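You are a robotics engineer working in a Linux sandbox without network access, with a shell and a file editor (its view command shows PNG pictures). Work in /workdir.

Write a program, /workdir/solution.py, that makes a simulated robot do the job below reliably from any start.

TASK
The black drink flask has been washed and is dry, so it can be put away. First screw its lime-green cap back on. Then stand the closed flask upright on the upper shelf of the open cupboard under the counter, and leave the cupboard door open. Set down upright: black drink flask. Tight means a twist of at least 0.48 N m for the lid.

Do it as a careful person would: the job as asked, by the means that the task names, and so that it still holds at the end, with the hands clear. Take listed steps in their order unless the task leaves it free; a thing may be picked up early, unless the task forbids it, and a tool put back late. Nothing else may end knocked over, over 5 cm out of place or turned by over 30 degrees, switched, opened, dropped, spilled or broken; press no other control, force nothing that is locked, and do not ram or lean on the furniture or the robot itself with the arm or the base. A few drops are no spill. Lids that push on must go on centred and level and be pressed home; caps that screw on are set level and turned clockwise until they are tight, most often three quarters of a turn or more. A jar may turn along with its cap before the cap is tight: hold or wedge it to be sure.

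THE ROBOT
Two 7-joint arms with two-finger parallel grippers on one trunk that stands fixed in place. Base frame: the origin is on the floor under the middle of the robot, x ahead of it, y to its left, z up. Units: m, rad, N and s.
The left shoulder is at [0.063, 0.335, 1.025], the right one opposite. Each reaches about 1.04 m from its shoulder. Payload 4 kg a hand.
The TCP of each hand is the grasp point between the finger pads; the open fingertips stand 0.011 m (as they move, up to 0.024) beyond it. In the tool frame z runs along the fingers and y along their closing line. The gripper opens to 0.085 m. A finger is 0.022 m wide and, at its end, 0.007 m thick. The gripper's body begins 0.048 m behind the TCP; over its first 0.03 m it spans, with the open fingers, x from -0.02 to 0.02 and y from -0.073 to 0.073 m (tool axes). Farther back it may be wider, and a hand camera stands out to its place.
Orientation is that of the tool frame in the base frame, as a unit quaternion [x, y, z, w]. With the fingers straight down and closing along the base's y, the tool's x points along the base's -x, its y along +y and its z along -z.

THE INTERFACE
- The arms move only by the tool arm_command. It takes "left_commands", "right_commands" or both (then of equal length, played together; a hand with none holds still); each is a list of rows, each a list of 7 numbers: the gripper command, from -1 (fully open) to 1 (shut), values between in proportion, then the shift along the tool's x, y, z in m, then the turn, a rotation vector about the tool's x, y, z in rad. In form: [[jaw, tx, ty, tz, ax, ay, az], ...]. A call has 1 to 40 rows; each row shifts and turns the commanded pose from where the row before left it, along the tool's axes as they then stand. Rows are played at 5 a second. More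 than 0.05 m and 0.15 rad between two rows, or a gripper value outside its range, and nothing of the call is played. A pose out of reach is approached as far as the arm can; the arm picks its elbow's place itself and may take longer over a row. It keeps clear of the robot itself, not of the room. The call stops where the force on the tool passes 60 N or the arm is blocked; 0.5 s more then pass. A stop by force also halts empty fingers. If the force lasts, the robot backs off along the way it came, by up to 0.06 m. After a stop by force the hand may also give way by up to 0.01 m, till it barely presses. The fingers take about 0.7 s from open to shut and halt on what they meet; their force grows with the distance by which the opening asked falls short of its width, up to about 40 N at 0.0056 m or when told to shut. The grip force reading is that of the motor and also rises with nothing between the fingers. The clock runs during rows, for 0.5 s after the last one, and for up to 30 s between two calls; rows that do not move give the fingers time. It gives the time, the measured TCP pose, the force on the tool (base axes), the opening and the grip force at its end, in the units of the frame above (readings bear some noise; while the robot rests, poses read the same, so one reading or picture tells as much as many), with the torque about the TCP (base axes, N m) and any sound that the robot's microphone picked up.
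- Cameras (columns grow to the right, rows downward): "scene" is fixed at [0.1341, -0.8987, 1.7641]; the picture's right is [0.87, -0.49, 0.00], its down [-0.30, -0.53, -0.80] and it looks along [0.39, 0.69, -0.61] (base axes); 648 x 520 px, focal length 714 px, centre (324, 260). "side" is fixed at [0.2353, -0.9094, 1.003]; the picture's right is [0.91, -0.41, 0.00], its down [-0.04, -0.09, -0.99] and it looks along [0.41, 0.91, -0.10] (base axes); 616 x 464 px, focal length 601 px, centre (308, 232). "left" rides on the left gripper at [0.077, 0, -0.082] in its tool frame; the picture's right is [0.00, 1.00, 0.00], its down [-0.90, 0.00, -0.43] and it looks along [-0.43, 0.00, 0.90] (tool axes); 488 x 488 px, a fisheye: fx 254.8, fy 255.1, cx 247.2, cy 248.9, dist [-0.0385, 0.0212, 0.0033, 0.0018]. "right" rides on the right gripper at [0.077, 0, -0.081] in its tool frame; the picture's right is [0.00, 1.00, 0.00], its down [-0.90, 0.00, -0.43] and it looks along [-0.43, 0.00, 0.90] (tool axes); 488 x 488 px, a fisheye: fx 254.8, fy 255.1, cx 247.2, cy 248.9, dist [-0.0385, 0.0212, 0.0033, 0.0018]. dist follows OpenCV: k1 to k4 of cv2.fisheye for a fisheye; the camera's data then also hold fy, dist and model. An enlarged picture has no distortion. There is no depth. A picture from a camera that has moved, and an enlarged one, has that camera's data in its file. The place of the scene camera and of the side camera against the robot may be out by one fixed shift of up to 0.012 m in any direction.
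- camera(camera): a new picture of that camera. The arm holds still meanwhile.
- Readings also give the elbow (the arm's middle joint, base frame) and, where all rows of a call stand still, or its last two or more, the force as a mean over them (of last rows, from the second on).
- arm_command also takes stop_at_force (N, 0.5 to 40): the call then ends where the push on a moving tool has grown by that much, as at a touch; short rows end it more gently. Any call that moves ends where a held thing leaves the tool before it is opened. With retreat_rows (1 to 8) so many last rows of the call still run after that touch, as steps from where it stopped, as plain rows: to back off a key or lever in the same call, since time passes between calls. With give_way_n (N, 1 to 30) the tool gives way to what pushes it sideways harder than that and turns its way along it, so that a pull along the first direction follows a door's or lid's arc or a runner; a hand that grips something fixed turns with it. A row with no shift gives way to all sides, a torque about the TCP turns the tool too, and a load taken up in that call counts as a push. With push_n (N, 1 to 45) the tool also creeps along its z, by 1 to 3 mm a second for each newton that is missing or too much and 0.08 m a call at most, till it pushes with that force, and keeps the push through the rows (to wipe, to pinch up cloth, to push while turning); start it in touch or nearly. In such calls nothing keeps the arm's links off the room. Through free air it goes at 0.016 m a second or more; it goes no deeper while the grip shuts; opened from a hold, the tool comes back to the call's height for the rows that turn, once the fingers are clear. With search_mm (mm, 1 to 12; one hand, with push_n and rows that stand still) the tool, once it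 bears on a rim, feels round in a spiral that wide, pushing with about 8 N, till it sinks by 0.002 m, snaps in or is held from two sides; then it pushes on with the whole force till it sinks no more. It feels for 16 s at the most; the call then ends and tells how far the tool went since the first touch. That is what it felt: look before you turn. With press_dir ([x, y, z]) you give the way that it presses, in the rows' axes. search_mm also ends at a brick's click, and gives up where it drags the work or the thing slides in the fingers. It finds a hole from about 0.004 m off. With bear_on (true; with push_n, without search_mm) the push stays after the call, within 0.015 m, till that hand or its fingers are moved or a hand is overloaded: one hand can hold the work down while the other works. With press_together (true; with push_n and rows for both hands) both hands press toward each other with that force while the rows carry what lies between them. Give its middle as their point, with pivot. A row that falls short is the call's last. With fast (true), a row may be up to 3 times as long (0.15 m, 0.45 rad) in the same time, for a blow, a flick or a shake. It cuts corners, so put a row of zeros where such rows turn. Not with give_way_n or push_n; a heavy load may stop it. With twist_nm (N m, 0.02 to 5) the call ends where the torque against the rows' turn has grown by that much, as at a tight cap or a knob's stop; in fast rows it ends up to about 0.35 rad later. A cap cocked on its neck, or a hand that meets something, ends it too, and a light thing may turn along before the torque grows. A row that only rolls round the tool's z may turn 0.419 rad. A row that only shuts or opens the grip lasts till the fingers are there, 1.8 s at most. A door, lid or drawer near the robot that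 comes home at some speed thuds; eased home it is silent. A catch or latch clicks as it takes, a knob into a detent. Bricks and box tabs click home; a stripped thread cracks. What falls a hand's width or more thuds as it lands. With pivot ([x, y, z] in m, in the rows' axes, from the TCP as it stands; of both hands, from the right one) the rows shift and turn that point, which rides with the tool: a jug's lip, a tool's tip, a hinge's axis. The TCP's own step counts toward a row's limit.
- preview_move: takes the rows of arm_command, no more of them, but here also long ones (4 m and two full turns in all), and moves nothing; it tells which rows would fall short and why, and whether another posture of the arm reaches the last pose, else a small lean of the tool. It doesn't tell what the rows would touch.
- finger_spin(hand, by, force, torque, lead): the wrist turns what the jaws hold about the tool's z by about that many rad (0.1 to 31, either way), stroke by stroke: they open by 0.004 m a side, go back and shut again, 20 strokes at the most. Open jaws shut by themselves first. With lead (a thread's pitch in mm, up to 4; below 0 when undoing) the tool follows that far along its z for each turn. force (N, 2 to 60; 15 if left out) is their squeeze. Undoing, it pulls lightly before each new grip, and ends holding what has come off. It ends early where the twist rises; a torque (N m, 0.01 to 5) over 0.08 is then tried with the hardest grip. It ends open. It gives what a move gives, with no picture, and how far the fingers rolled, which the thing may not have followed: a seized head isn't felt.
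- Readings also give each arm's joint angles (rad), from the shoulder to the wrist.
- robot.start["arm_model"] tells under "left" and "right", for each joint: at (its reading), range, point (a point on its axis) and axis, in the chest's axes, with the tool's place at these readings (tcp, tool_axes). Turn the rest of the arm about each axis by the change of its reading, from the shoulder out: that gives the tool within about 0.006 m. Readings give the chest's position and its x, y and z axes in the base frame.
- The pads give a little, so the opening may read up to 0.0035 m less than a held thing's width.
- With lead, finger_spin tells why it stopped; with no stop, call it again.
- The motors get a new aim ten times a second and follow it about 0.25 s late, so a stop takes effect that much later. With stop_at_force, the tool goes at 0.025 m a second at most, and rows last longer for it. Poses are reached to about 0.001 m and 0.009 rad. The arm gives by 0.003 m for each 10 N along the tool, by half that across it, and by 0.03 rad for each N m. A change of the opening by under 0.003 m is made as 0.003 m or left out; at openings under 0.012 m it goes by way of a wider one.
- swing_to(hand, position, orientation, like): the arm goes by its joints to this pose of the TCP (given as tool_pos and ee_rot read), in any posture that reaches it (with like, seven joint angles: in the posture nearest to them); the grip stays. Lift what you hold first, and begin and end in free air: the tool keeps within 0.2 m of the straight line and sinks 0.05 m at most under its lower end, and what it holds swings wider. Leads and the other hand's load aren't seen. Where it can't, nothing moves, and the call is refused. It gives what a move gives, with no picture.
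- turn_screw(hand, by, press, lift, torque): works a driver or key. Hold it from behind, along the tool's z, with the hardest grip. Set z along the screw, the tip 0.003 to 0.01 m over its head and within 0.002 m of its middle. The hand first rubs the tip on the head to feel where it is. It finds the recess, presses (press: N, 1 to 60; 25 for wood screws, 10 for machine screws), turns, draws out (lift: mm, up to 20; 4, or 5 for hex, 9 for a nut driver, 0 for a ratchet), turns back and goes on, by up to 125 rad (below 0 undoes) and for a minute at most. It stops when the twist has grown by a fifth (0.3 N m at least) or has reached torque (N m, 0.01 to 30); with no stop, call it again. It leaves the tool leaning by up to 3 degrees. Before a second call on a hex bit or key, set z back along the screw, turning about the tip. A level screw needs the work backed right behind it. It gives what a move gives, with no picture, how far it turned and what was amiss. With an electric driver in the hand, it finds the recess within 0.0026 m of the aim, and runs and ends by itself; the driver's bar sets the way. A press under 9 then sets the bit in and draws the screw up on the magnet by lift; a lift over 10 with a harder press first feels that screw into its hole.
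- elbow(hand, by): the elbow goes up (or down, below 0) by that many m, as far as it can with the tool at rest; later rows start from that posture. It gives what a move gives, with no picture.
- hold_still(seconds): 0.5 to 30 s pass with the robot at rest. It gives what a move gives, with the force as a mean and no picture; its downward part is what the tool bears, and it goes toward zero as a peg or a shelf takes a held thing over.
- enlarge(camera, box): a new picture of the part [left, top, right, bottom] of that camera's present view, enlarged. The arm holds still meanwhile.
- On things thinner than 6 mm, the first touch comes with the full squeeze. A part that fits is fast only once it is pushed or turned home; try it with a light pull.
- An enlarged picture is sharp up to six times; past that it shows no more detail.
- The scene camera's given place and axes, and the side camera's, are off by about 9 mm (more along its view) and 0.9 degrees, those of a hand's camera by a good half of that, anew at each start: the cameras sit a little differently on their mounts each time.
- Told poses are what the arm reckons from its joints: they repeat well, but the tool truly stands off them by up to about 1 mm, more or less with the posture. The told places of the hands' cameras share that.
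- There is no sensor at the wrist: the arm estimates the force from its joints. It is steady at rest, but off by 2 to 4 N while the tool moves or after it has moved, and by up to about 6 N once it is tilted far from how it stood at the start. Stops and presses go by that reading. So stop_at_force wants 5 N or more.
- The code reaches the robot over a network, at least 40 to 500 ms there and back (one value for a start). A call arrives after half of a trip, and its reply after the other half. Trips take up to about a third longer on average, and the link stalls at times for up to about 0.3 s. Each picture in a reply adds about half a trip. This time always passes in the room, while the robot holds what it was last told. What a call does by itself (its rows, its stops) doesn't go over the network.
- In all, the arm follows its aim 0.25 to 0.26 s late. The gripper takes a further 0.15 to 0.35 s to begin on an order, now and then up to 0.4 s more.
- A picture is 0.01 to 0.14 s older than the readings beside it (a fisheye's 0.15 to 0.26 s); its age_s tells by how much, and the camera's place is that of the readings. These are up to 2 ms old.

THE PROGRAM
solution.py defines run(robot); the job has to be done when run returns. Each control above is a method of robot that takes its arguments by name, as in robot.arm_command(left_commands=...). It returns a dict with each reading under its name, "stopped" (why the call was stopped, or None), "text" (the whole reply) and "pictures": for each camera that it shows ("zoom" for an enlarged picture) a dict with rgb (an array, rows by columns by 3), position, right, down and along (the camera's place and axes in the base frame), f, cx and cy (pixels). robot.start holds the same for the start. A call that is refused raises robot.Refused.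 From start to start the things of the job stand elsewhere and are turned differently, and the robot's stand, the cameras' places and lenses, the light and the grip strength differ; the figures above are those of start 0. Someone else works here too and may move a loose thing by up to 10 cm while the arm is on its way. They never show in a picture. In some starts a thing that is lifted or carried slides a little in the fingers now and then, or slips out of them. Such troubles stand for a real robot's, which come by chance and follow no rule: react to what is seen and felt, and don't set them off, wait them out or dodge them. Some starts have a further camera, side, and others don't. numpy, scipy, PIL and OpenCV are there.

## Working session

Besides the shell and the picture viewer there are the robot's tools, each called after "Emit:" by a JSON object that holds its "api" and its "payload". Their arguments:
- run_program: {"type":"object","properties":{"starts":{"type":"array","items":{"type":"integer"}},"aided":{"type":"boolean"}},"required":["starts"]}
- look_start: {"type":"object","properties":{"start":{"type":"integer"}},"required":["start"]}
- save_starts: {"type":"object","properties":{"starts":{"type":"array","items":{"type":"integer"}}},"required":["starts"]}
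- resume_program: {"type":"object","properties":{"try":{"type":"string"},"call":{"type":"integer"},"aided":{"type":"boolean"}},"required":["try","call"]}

Start 0 reads:
t: 0.0
left_tool_pos: [0.3516, 0.1335, 1.1787]
left_ee_rot: [-0.001, 1.0, 0.001, -0.001]
left_wrist_force: [0.0, 0.0, 0.0]
left_wrist_torque: [0.0, 0.0, 0.0]
left_width: 0.085
left_gripper_force: 0.0
left_joint angles: [0.552, 0.099, -0.042, 1.33, 0.003, 1.716, 2.546]
left_elbow: [0.0981, 0.3129, 1.444]
right_tool_pos: [0.343, -0.1543, 1.1782]
right_ee_rot: [0.001, 1.0, 0.0, 0.0]
right_wrist_force: [0.0, 0.0, 0.0]
right_wrist_torque: [0.0, 0.0, 0.0]
right_width: 0.085
right_gripper_force: 0.0
right_joint angles: [0.546, 0.051, -0.005, 1.384, 0.0, 1.705, 2.59]
right_elbow: [0.0809, -0.3239, 1.445]
chest position: [0.0001, 0.0, 1.0248]
chest axes: [[1.0, -0.0002, 0.0], [0.0002, 1.0, 0.0], [0.0, 0.0, 1.0]]
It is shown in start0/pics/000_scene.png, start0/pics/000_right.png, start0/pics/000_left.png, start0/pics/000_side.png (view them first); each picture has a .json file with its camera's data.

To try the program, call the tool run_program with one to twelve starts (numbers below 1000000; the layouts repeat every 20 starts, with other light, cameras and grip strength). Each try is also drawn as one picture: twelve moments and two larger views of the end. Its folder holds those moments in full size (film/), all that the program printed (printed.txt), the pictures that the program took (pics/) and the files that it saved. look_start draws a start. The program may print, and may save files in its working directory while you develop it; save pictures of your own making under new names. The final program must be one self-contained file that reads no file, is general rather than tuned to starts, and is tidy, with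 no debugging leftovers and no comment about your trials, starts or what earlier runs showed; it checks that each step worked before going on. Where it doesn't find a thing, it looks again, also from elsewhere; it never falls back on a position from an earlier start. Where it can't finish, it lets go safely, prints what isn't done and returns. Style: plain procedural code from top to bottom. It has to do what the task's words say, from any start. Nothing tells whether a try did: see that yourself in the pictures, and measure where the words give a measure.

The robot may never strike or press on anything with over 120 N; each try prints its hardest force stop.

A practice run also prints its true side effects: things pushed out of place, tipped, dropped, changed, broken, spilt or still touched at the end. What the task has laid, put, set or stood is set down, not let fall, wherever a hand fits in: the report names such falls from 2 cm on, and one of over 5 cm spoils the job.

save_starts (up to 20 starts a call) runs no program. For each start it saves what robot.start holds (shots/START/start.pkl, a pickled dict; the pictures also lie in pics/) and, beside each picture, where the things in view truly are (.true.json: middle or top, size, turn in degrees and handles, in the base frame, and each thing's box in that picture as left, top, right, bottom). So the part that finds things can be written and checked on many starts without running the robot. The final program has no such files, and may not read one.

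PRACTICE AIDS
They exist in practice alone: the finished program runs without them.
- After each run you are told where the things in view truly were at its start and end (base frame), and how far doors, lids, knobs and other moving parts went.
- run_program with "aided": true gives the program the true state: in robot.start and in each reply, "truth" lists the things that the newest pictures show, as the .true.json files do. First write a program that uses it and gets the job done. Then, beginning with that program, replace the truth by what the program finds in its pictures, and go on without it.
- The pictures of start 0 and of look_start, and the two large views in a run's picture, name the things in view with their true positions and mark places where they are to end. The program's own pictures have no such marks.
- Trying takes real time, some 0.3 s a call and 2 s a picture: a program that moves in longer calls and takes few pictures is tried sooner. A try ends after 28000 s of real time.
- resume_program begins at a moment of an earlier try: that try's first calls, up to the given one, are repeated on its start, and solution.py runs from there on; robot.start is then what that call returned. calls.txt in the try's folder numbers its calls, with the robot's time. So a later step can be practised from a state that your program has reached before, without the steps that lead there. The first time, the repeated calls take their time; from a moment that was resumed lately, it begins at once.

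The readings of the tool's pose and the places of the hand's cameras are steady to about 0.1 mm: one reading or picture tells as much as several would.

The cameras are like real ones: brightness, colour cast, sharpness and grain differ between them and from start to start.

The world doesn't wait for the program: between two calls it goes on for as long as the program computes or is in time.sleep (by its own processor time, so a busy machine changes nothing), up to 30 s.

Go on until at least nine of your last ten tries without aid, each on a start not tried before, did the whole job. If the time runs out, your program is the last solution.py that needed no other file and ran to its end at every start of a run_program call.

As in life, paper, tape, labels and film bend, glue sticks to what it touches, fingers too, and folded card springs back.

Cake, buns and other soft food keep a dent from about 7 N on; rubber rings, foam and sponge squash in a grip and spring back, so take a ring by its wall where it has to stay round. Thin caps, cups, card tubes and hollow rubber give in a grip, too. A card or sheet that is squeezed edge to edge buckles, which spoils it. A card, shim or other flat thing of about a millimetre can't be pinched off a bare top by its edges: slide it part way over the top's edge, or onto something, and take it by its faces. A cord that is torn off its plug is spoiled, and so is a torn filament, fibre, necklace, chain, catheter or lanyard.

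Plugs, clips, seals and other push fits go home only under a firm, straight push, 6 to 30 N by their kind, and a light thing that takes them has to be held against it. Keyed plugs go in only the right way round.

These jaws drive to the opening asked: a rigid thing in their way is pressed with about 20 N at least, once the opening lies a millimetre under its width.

```bash
cd /workdir; ls -laR . | head -50; cat start0/pics/*.json; nproc; free -g; python3 -c "import numpy, scipy, cv2, PIL; print(numpy.__version__, scipy.__version__, cv2.__version__)"
```

```text
.:
total 16
drwxr-xr-x  4 agent agent 4096 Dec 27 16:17 .
drwxr-xr-x 22 root  root  4096 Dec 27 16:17 ..
drwxr-xr-x  2 agent agent 4096 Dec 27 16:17 pics
drwxr-xr-x  3 agent agent 4096 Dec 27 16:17 start0

./pics:
total 8
drwxr-xr-x 2 agent agent 4096 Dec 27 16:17 .
drwxr-xr-x 4 agent agent 4096 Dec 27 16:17 ..

./start0:
total 12
drwxr-xr-x 3 agent agent 4096 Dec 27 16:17 .
drwxr-xr-x 4 agent agent 4096 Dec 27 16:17 ..
drwxr-xr-x 2 agent agent 4096 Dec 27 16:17 pics

./start0/pics:
total 1540
drwxr-xr-x 2 agent agent   4096 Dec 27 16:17 .
drwxr-xr-x 3 agent agent   4096 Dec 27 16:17 ..
-rw-r--r-- 1 agent agent    269 Jan  1  1970 000_left.json
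-rw-r--r-- 1 agent agent 295092 Jan  1  1970 000_left.png
-rw-r--r-- 1 agent agent    266 Jan  1  1970 000_right.json
-rw-r--r-- 1 agent agent 315823 Jan  1  1970 000_right.png
-rw-r--r-- 1 agent agent    197 Jan  1  1970 000_scene.json
-rw-r--r-- 1 agent agent 548149 Jan  1  1970 000_scene.png
-rw-r--r-- 1 agent agent    198 Jan  1  1970 000_side.json
-rw-r--r-- 1 agent agent 384829 Jan  1  1970 000_side.png
{"position": [0.2755, 0.1346, 1.2607], "right": [-0.0007, 1.0, 0.0005], "down": [0.9043, 0.0005, 0.427], "along": [0.427, 0.0007, -0.9043], "f": 254.8, "cx": 247.2, "cy": 248.9, "fy": 255.1, "dist": [-0.0385, 0.0212, 0.0033, 0.0018], "model": "fisheye", "age_s": 0.171}{"position": [0.2665, -0.1549, 1.26], "right": [0.0017, 1.0, 0.0], "down": [0.903, -0.0015, 0.4296], "along": [0.4296, -0.0007, -0.903], "f": 254.8, "cx": 247.2, "cy": 248.9, "fy": 255.1, "dist": [-0.0385, 0.0212, 0.0033, 0.0018], "model": "fisheye", "age_s": 0.226}{"position": [0.1341, -0.8987, 1.7641], "right": [0.8704, -0.4923, 0.0], "down": [-0.298, -0.5269, -0.796], "along": [0.3919, 0.6929, -0.6053], "f": 714.3, "cx": 324.0, "cy": 260.0, "age_s": 0.082}{"position": [0.2353, -0.9094, 1.003], "right": [0.9117, -0.4108, 0.0], "down": [-0.0423, -0.0938, -0.9947], "along": [0.4086, 0.9069, -0.1029], "f": 600.7, "cx": 308.0, "cy": 232.0, "age_s": 0.079}2
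               total        used        free      shared  buff/cache   available
Mem:               3           0           3           0           0           3
Swap:              0           0           0
2.3.5 1.16.1 4.12.0
```

View /workdir/start0/pics/000_scene.png

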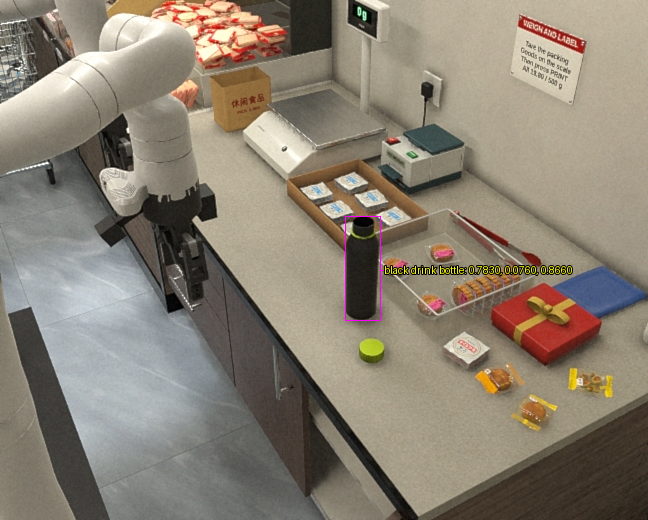

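View /workdir/start0/pics/000_side.png

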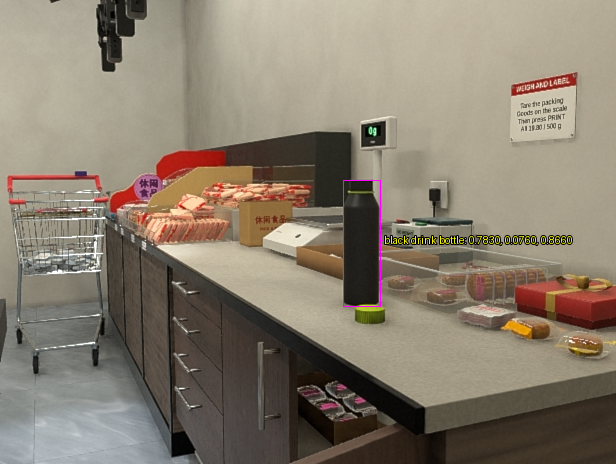

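View /workdir/start0/pics/000_left.png

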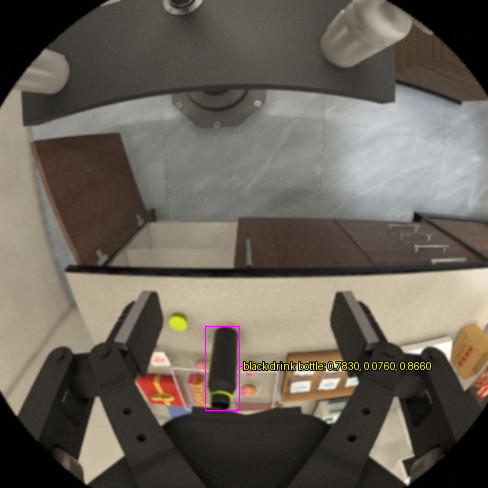

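View /workdir/start0/pics/000_right.png

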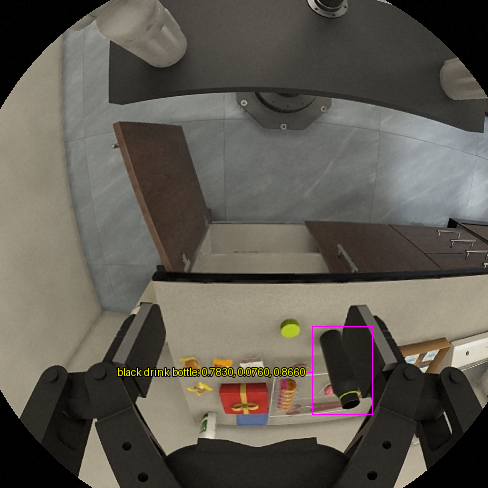

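Emit:
{"api": "save_starts", "payload": {"starts": [0,1,2,3,4,5,6,7,8,9,10,11,12,13,14,15,16,17,18,19]}}

```text
shots/0: start.pkl, pics/000_scene.true.json, pics/000_right.true.json, pics/000_left.true.json, pics/000_side.true.json
shots/1: start.pkl, pics/000_scene.true.json, pics/000_right.true.json, pics/000_left.true.json, pics/000_side.true.json
shots/2: start.pkl, pics/000_scene.true.json, pics/000_right.true.json, pics/000_left.true.json, pics/000_side.true.json
shots/3: start.pkl, pics/000_scene.true.json, pics/000_right.true.json, pics/000_left.true.json, pics/000_side.true.json
shots/4: start.pkl, pics/000_scene.true.json, pics/000_right.true.json, pics/000_left.true.json
shots/5: start.pkl, pics/000_scene.true.json, pics/000_right.true.json, pics/000_left.true.json, pics/000_side.true.json
shots/6: start.pkl, pics/000_scene.true.json, pics/000_right.true.json, pics/000_left.true.json
shots/7: start.pkl, pics/000_scene.true.json, pics/000_right.true.json, pics/000_left.true.json
shots/8: start.pkl, pics/000_scene.true.json, pics/000_right.true.json, pics/000_left.true.json
shots/9: start.pkl, pics/000_scene.true.json, pics/000_right.true.json, pics/000_left.true.json, pics/000_side.true.json
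shots/10: start.pkl, pics/000_scene.true.json, pics/000_right.true.json, pics/000_left.true.json, pics/000_side.true.json
shots/11: start.pkl, pics/000_scene.true.json, pics/000_right.true.json, pics/000_left.true.json
shots/12: start.pkl, pics/000_scene.true.json, pics/000_right.true.json, pics/000_left.true.json, pics/000_side.true.json
shots/13: start.pkl, pics/000_scene.true.json, pics/000_right.true.json, pics/000_left.true.json
shots/14: start.pkl, pics/000_scene.true.json, pics/000_right.true.json, pics/000_left.true.json, pics/000_side.true.json
shots/15: start.pkl, pics/000_scene.true.json, pics/000_right.true.json, pics/000_left.true.json, pics/000_side.true.json
shots/16: start.pkl, pics/000_scene.true.json, pics/000_right.true.json, pics/000_left.true.json, pics/000_side.true.json
shots/17: start.pkl, pics/000_scene.true.json, pics/000_right.true.json, pics/000_left.true.json, pics/000_side.true.json
shots/18: start.pkl, pics/000_scene.true.json, pics/000_right.true.json, pics/000_left.true.json, pics/000_side.true.json
shots/19: start.pkl, pics/000_scene.true.json, pics/000_right.true.json, pics/000_left.true.json, pics/000_side.true.json
```

```bash
cd /workdir; ls shots/0 shots/0/pics; for f in shots/0/pics/*.true.json; do echo $f; cat $f; echo; done; python3 -c "
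import pickle, pprint
d=pickle.load(open('shots/0/start.pkl','rb'))
for k,v in d.items():
    if k=='pictures':
        for c,p in v.items(): print(c,{a:(b.shape if a=='rgb' else b) for a,b in p.items()})
    else: print(k, ':', v)
"
```

```text
shots/0:
pics
start.pkl

shots/0/pics:
000_left.json
000_left.png
000_left.true.json
000_right.json
000_right.png
000_right.true.json
000_scene.json
000_scene.png
000_scene.true.json
000_side.json
000_side.png
000_side.true.json
shots/0/pics/000_left.true.json
{"time_s": 0.0, "things": [{"name": "black drink bottle", "centre": [0.783, 0.076, 0.866], "size": [0.068, 0.068, 0.233], "yaw": 146.0, "tilt": 0, "foot_top_z": [0.75, 0.983], "box": [205, 326, 239, 410]}]}
shots/0/pics/000_right.true.json
{"time_s": 0.0, "things": [{"name": "black drink bottle", "centre": [0.783, 0.076, 0.866], "size": [0.068, 0.068, 0.233], "yaw": 146.0, "tilt": 0, "foot_top_z": [0.75, 0.983], "box": [312, 326, 372, 414]}]}
shots/0/pics/000_scene.true.json
{"time_s": 0.0, "things": [{"name": "black drink bottle", "centre": [0.783, 0.076, 0.866], "size": [0.068, 0.068, 0.233], "yaw": 146.0, "tilt": 0, "foot_top_z": [0.75, 0.983], "box": [345, 216, 380, 320]}]}
shots/0/pics/000_side.true.json
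{"time_s": 0.0, "things": [{"name": "black drink bottle", "centre": [0.783, 0.076, 0.866], "size": [0.068, 0.068, 0.233], "yaw": 146.0, "tilt": 0, "foot_top_z": [0.75, 0.983], "box": [343, 180, 380, 306]}]}
stopped : None
text : t: 0.0
left_tool_pos: [0.3516, 0.1335, 1.1787]
left_ee_rot: [-0.001, 1.0, 0.001, -0.001]
left_wrist_force: [0.0, 0.0, 0.0]
left_wrist_torque: [0.0, 0.0, 0.0]
left_width: 0.085
left_gripper_force: 0.0
left_joint angles: [0.552, 0.099, -0.042, 1.33, 0.003, 1.716, 2.546]
left_elbow: [0.0981, 0.3129, 1.444]
right_tool_pos: [0.343, -0.1543, 1.1782]
right_ee_rot: [0.001, 1.0, 0.0, 0.0]
right_wrist_force: [0.0, 0.0, 0.0]
right_wrist_torque: [0.0, 0.0, 0.0]
right_width: 0.085
right_gripper_force: 0.0
right_joint angles: [0.546, 0.051, -0.005, 1.384, 0.0, 1.705, 2.59]
right_elbow: [0.0809, -0.3239, 1.445]
chest position: [0.0001, 0.0, 1.0248]
chest axes: [[1.0, -0.0002, 0.0], [0.0002, 1.0, 0.0], [0.0, 0.0, 1.0]]
t : 0.0
left_tool_pos : [0.3516, 0.1335, 1.1787]
left_ee_rot : [-0.001, 1.0, 0.001, -0.001]
left_wrist_force : [0.0, 0.0, 0.0]
left_wrist_torque : [0.0, 0.0, 0.0]
left_width : 0.085
left_gripper_force : 0.0
left_joint angles : [0.552, 0.099, -0.042, 1.33, 0.003, 1.716, 2.546]
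left_elbow : [0.0981, 0.3129, 1.444]
right_tool_pos : [0.343, -0.1543, 1.1782]
right_ee_rot : [0.001, 1.0, 0.0, 0.0]
right_wrist_force : [0.0, 0.0, 0.0]
right_wrist_torque : [0.0, 0.0, 0.0]
right_width : 0.085
right_gripper_force : 0.0
right_joint angles : [0.546, 0.051, -0.005, 1.384, 0.0, 1.705, 2.59]
right_elbow : [0.0809, -0.3239, 1.445]
chest position : [0.0001, 0.0, 1.0248]
chest axes : [[1.0, -0.0002, 0.0], [0.0002, 1.0, 0.0], [0.0, 0.0, 1.0]]
scene {'position': array([ 0.1341, -0.8987,  1.7641]), 'right': array([ 0.8704, -0.4923,  0.    ]), 'down': array([-0.298 , -0.5269, -0.796 ]), 'along': array([ 0.3919,  0.6929, -0.6053]), 'f': 714.3, 'cx': 324.0, 'cy': 260.0, 'age_s': 0.082, 'rgb': (520, 648, 3)}
right {'position': array([ 0.2665, -0.1549,  1.26  ]), 'right': array([0.0017, 1.    , 0.    ]), 'down': array([ 0.903 , -0.0015,  0.4296]), 'along': array([ 4.296e-01, -7.000e-04, -9.030e-01]), 'f': 254.8, 'cx': 247.2, 'cy': 248.9, 'fy': 255.1, 'dist': array([-0.0385,  0.0212,  0.0033,  0.0018]), 'model': 'fisheye', 'age_s': 0.226, 'rgb': (488, 488, 3)}
left {'position': array([0.2755, 0.1346, 1.2607]), 'right': array([-7.e-04,  1.e+00,  5.e-04]), 'down': array([9.043e-01, 5.000e-04, 4.270e-01]), 'along': array([ 4.270e-01,  7.000e-04, -9.043e-01]), 'f': 254.8, 'cx': 247.2, 'cy': 248.9, 'fy': 255.1, 'dist': array([-0.0385,  0.0212,  0.0033,  0.0018]), 'model': 'fisheye', 'age_s': 0.171, 'rgb': (488, 488, 3)}
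side {'position': array([ 0.2353, -0.9094,  1.003 ]), 'right': array([ 0.9117, -0.4108,  0.    ]), 'down': array([-0.0423, -0.0938, -0.9947]), 'along': array([ 0.4086,  0.9069, -0.1029]), 'f': 600.7, 'cx': 308.0, 'cy': 232.0, 'age_s': 0.079, 'rgb': (464, 616, 3)}
arm_model : {'left': {'at': [0.55187, 0.09948, -0.04171, 1.32924, 0.00384, 1.71548, 2.54731], 'range': [[-3.05433, 3.05433], [-2.19911, 2.19911], [-3.05433, 3.05433], [0.03491, 2.53073], [-3.05433, 3.05433], [-2.04204, 2.04204], [-3.05433, 3.05433]], 'point': [[0.06, 0.33, -0.1284], [0.0628, 0.3346, 0.0], [0.0839, 0.3291, 0.2093], [0.0982, 0.3128, 0.4187], [0.2657, 0.1923, 0.4483], [0.3526, 0.1335, 0.4633], [0.3521, 0.1336, 0.2959]], 'axis': [[0.0, 0.0, -1.0], [0.5243, 0.8515, 0.0], [0.0845, -0.052, 0.9951], [0.5592, 0.829, -0.0041], [0.821, -0.5531, 0.1418], [0.5588, 0.8293, -0.0004], [-0.0023, 0.0011, -1.0]], 'slides': [False, False, False, False, False, False, False], 'tcp': [0.3518, 0.1337, 0.1538], 'tool_axes': [[-1.0, -0.0014, 0.0023], [-0.0014, 1.0, 0.0011], [-0.0023, 0.0011, -1.0]]}, 'right': {'at': [0.54576, 0.05096, -0.00559, 1.3844, 0.0, 1.70554, 2.5892], 'range': [[-3.05433, 3.05433], [-2.19911, 2.19911], [-3.05433, 3.05433], [0.03491, 2.53073], [-3.05433, 3.05433], [-2.04204, 2.04204], [-3.05433, 3.05433]], 'point': [[0.06, -0.33, -0.1284], [0.0628, -0.3346, 0.0], [0.0753, -0.3345, 0.2101], [0.0811, -0.3235, 0.4202], [0.2536, -0.2099, 0.4484], [0.3429, -0.1547, 0.4627], [0.3429, -0.1545, 0.2952]], 'axis': [[0.0, 0.0, 1.0], [-0.5191, 0.8547, 0.0], [-0.0435, -0.0264, -0.9987], [-0.5239, 0.8518, 0.0003], [-0.844, -0.5191, -0.1351], [-0.5239, 0.8518, 0.0004], [-0.0005, -0.0007, 1.0]], 'slides': [False, False, False, False, False, False, False], 'tcp': [0.343, -0.1544, 0.1532], 'tool_axes': [[-1.0, 0.0009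, -0.0005], [0.0009, 1.0, 0.0007], [0.0005, 0.0007, -1.0]]}}
```

```bash
cd /workdir; mkdir -p dev view; cat > dev/mont.py <<'E'
import pickle, json, numpy as np, cv2
for cam in ['scene','side','left','right']:
  for g in range(2):
    ims=[]
    for s in range(g*10,g*10+10):
        d=pickle.load(open(f'shots/{s}/start.pkl','rb'))
        if cam in d['pictures']:
            im=d['pictures'][cam]['rgb'].copy()
        else: im=np.zeros((400,400,3),np.uint8)
        h,w=im.shape[:2]
        im=cv2.resize(im,(480,400),interpolation=cv2.INTER_AREA)
        cv2.putText(im,f'{s} {w}x{h}',(5,25),0,0.8,(255,255,0),2)
        ims.append(im)
    ims+= [np.zeros_like(ims[0])]*2
    M=np.vstack([np.hstack(ims[i*4:i*4+4]) for i in range(3)])
    cv2.imwrite(f'view/m_{cam}_{g}.png',M[...,::-1])
for s in range(20):
    d=pickle.load(open(f'shots/{s}/start.pkl','rb'))
    t=json.load(open(f'shots/{s}/pics/000_scene.true.json'))
    print(s,[ (x['name'],x['centre'],x['size'],x['foot_top_z']) for x in t['things']], d['left_tool_pos'], d['right_tool_pos'], d['chest position'], np.round(d['pictures']['scene']['position'],2), d['pictures']['left']['f'], d['pictures']['left']['rgb'].shape)
E
python3 dev/mont.py
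```

```text
0 [('black drink bottle', [0.783, 0.076, 0.866], [0.068, 0.068, 0.233], [0.75, 0.983])] [0.3516, 0.1335, 1.1787] [0.343, -0.1543, 1.1782] [0.0001, 0.0, 1.0248] [ 0.13 -0.9   1.76] 254.8 (488, 488, 3)
1 [('black drink bottle', [0.659, 0.153, 0.866], [0.068, 0.068, 0.233], [0.75, 0.983])] [0.3995, 0.2284, 1.1683] [0.4304, -0.1621, 1.094] [0.0001, 0.0, 1.0249] [0.17 0.7  1.56] 254.8 (488, 488, 3)
2 [('black drink bottle', [0.7, 0.157, 0.866], [0.068, 0.068, 0.233], [0.75, 0.983])] [0.3357, 0.1708, 1.1891] [0.4473, -0.1058, 1.1338] [-0.0001, 0.0, 1.0247] [-0.48  1.46  1.4 ] 254.8 (488, 488, 3)
3 [('black drink bottle', [0.622, 0.244, 0.866], [0.068, 0.068, 0.233], [0.75, 0.983])] [0.4158, 0.1961, 1.1452] [0.3662, -0.0857, 1.1865] [0.0001, 0.0, 1.0248] [0.43 0.34 2.27] 254.8 (488, 488, 3)
4 [('black drink bottle', [0.665, 0.287, 0.866], [0.068, 0.068, 0.233], [0.75, 0.983])] [0.4372, 0.3225, 1.1182] [0.4439, -0.1192, 1.1367] [-0.0001, 0.0001, 1.0249] [ 0.05 -0.    1.5 ] 254.8 (488, 488, 3)
5 [('black drink bottle', [0.8, 0.257, 0.866], [0.068, 0.068, 0.233], [0.75, 0.983])] [0.376, 0.2652, 1.1234] [0.3614, -0.106, 1.1958] [-0.0001, 0.0002, 1.0247] [0.36 1.13 1.89] 254.8 (488, 488, 3)
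6 [('black drink bottle', [0.76, 0.007, 0.866], [0.068, 0.068, 0.233], [0.75, 0.983])] [0.4457, 0.1118, 1.1201] [0.3931, -0.2393, 1.1745] [-0.0, -0.0, 1.0246] [-0.1  -1.12  1.06] 254.8 (488, 488, 3)
7 [('black drink bottle', [0.721, 0.153, 0.866], [0.068, 0.068, 0.233], [0.75, 0.983]), ('lid', [0.73, -0.15, 0.761], [0.05, 0.05, 0.022], [0.75, 0.772])] [0.3138, 0.5706, 1.1565] [0.4259, -0.1729, 1.094] [0.0, 0.0002, 1.0249] [ 0.17 -0.96  1.06] 254.8 (488, 488, 3)Traceback (most recent call last):
  File "/workdir/dev/mont.py", line 20, in <module>
    print(s,[ (x['name'],x['centre'],x['size'],x['foot_top_z']) for x in t['things']], d['left_tool_pos'], d['right_tool_pos'], d['chest position'], np.round(d['pictures']['scene']['position'],2), d['pictures']['left']['f'], d['pictures']['left']['rgb'].shape)
                         ~^^^^^^^^^^
KeyError: 'centre'
```

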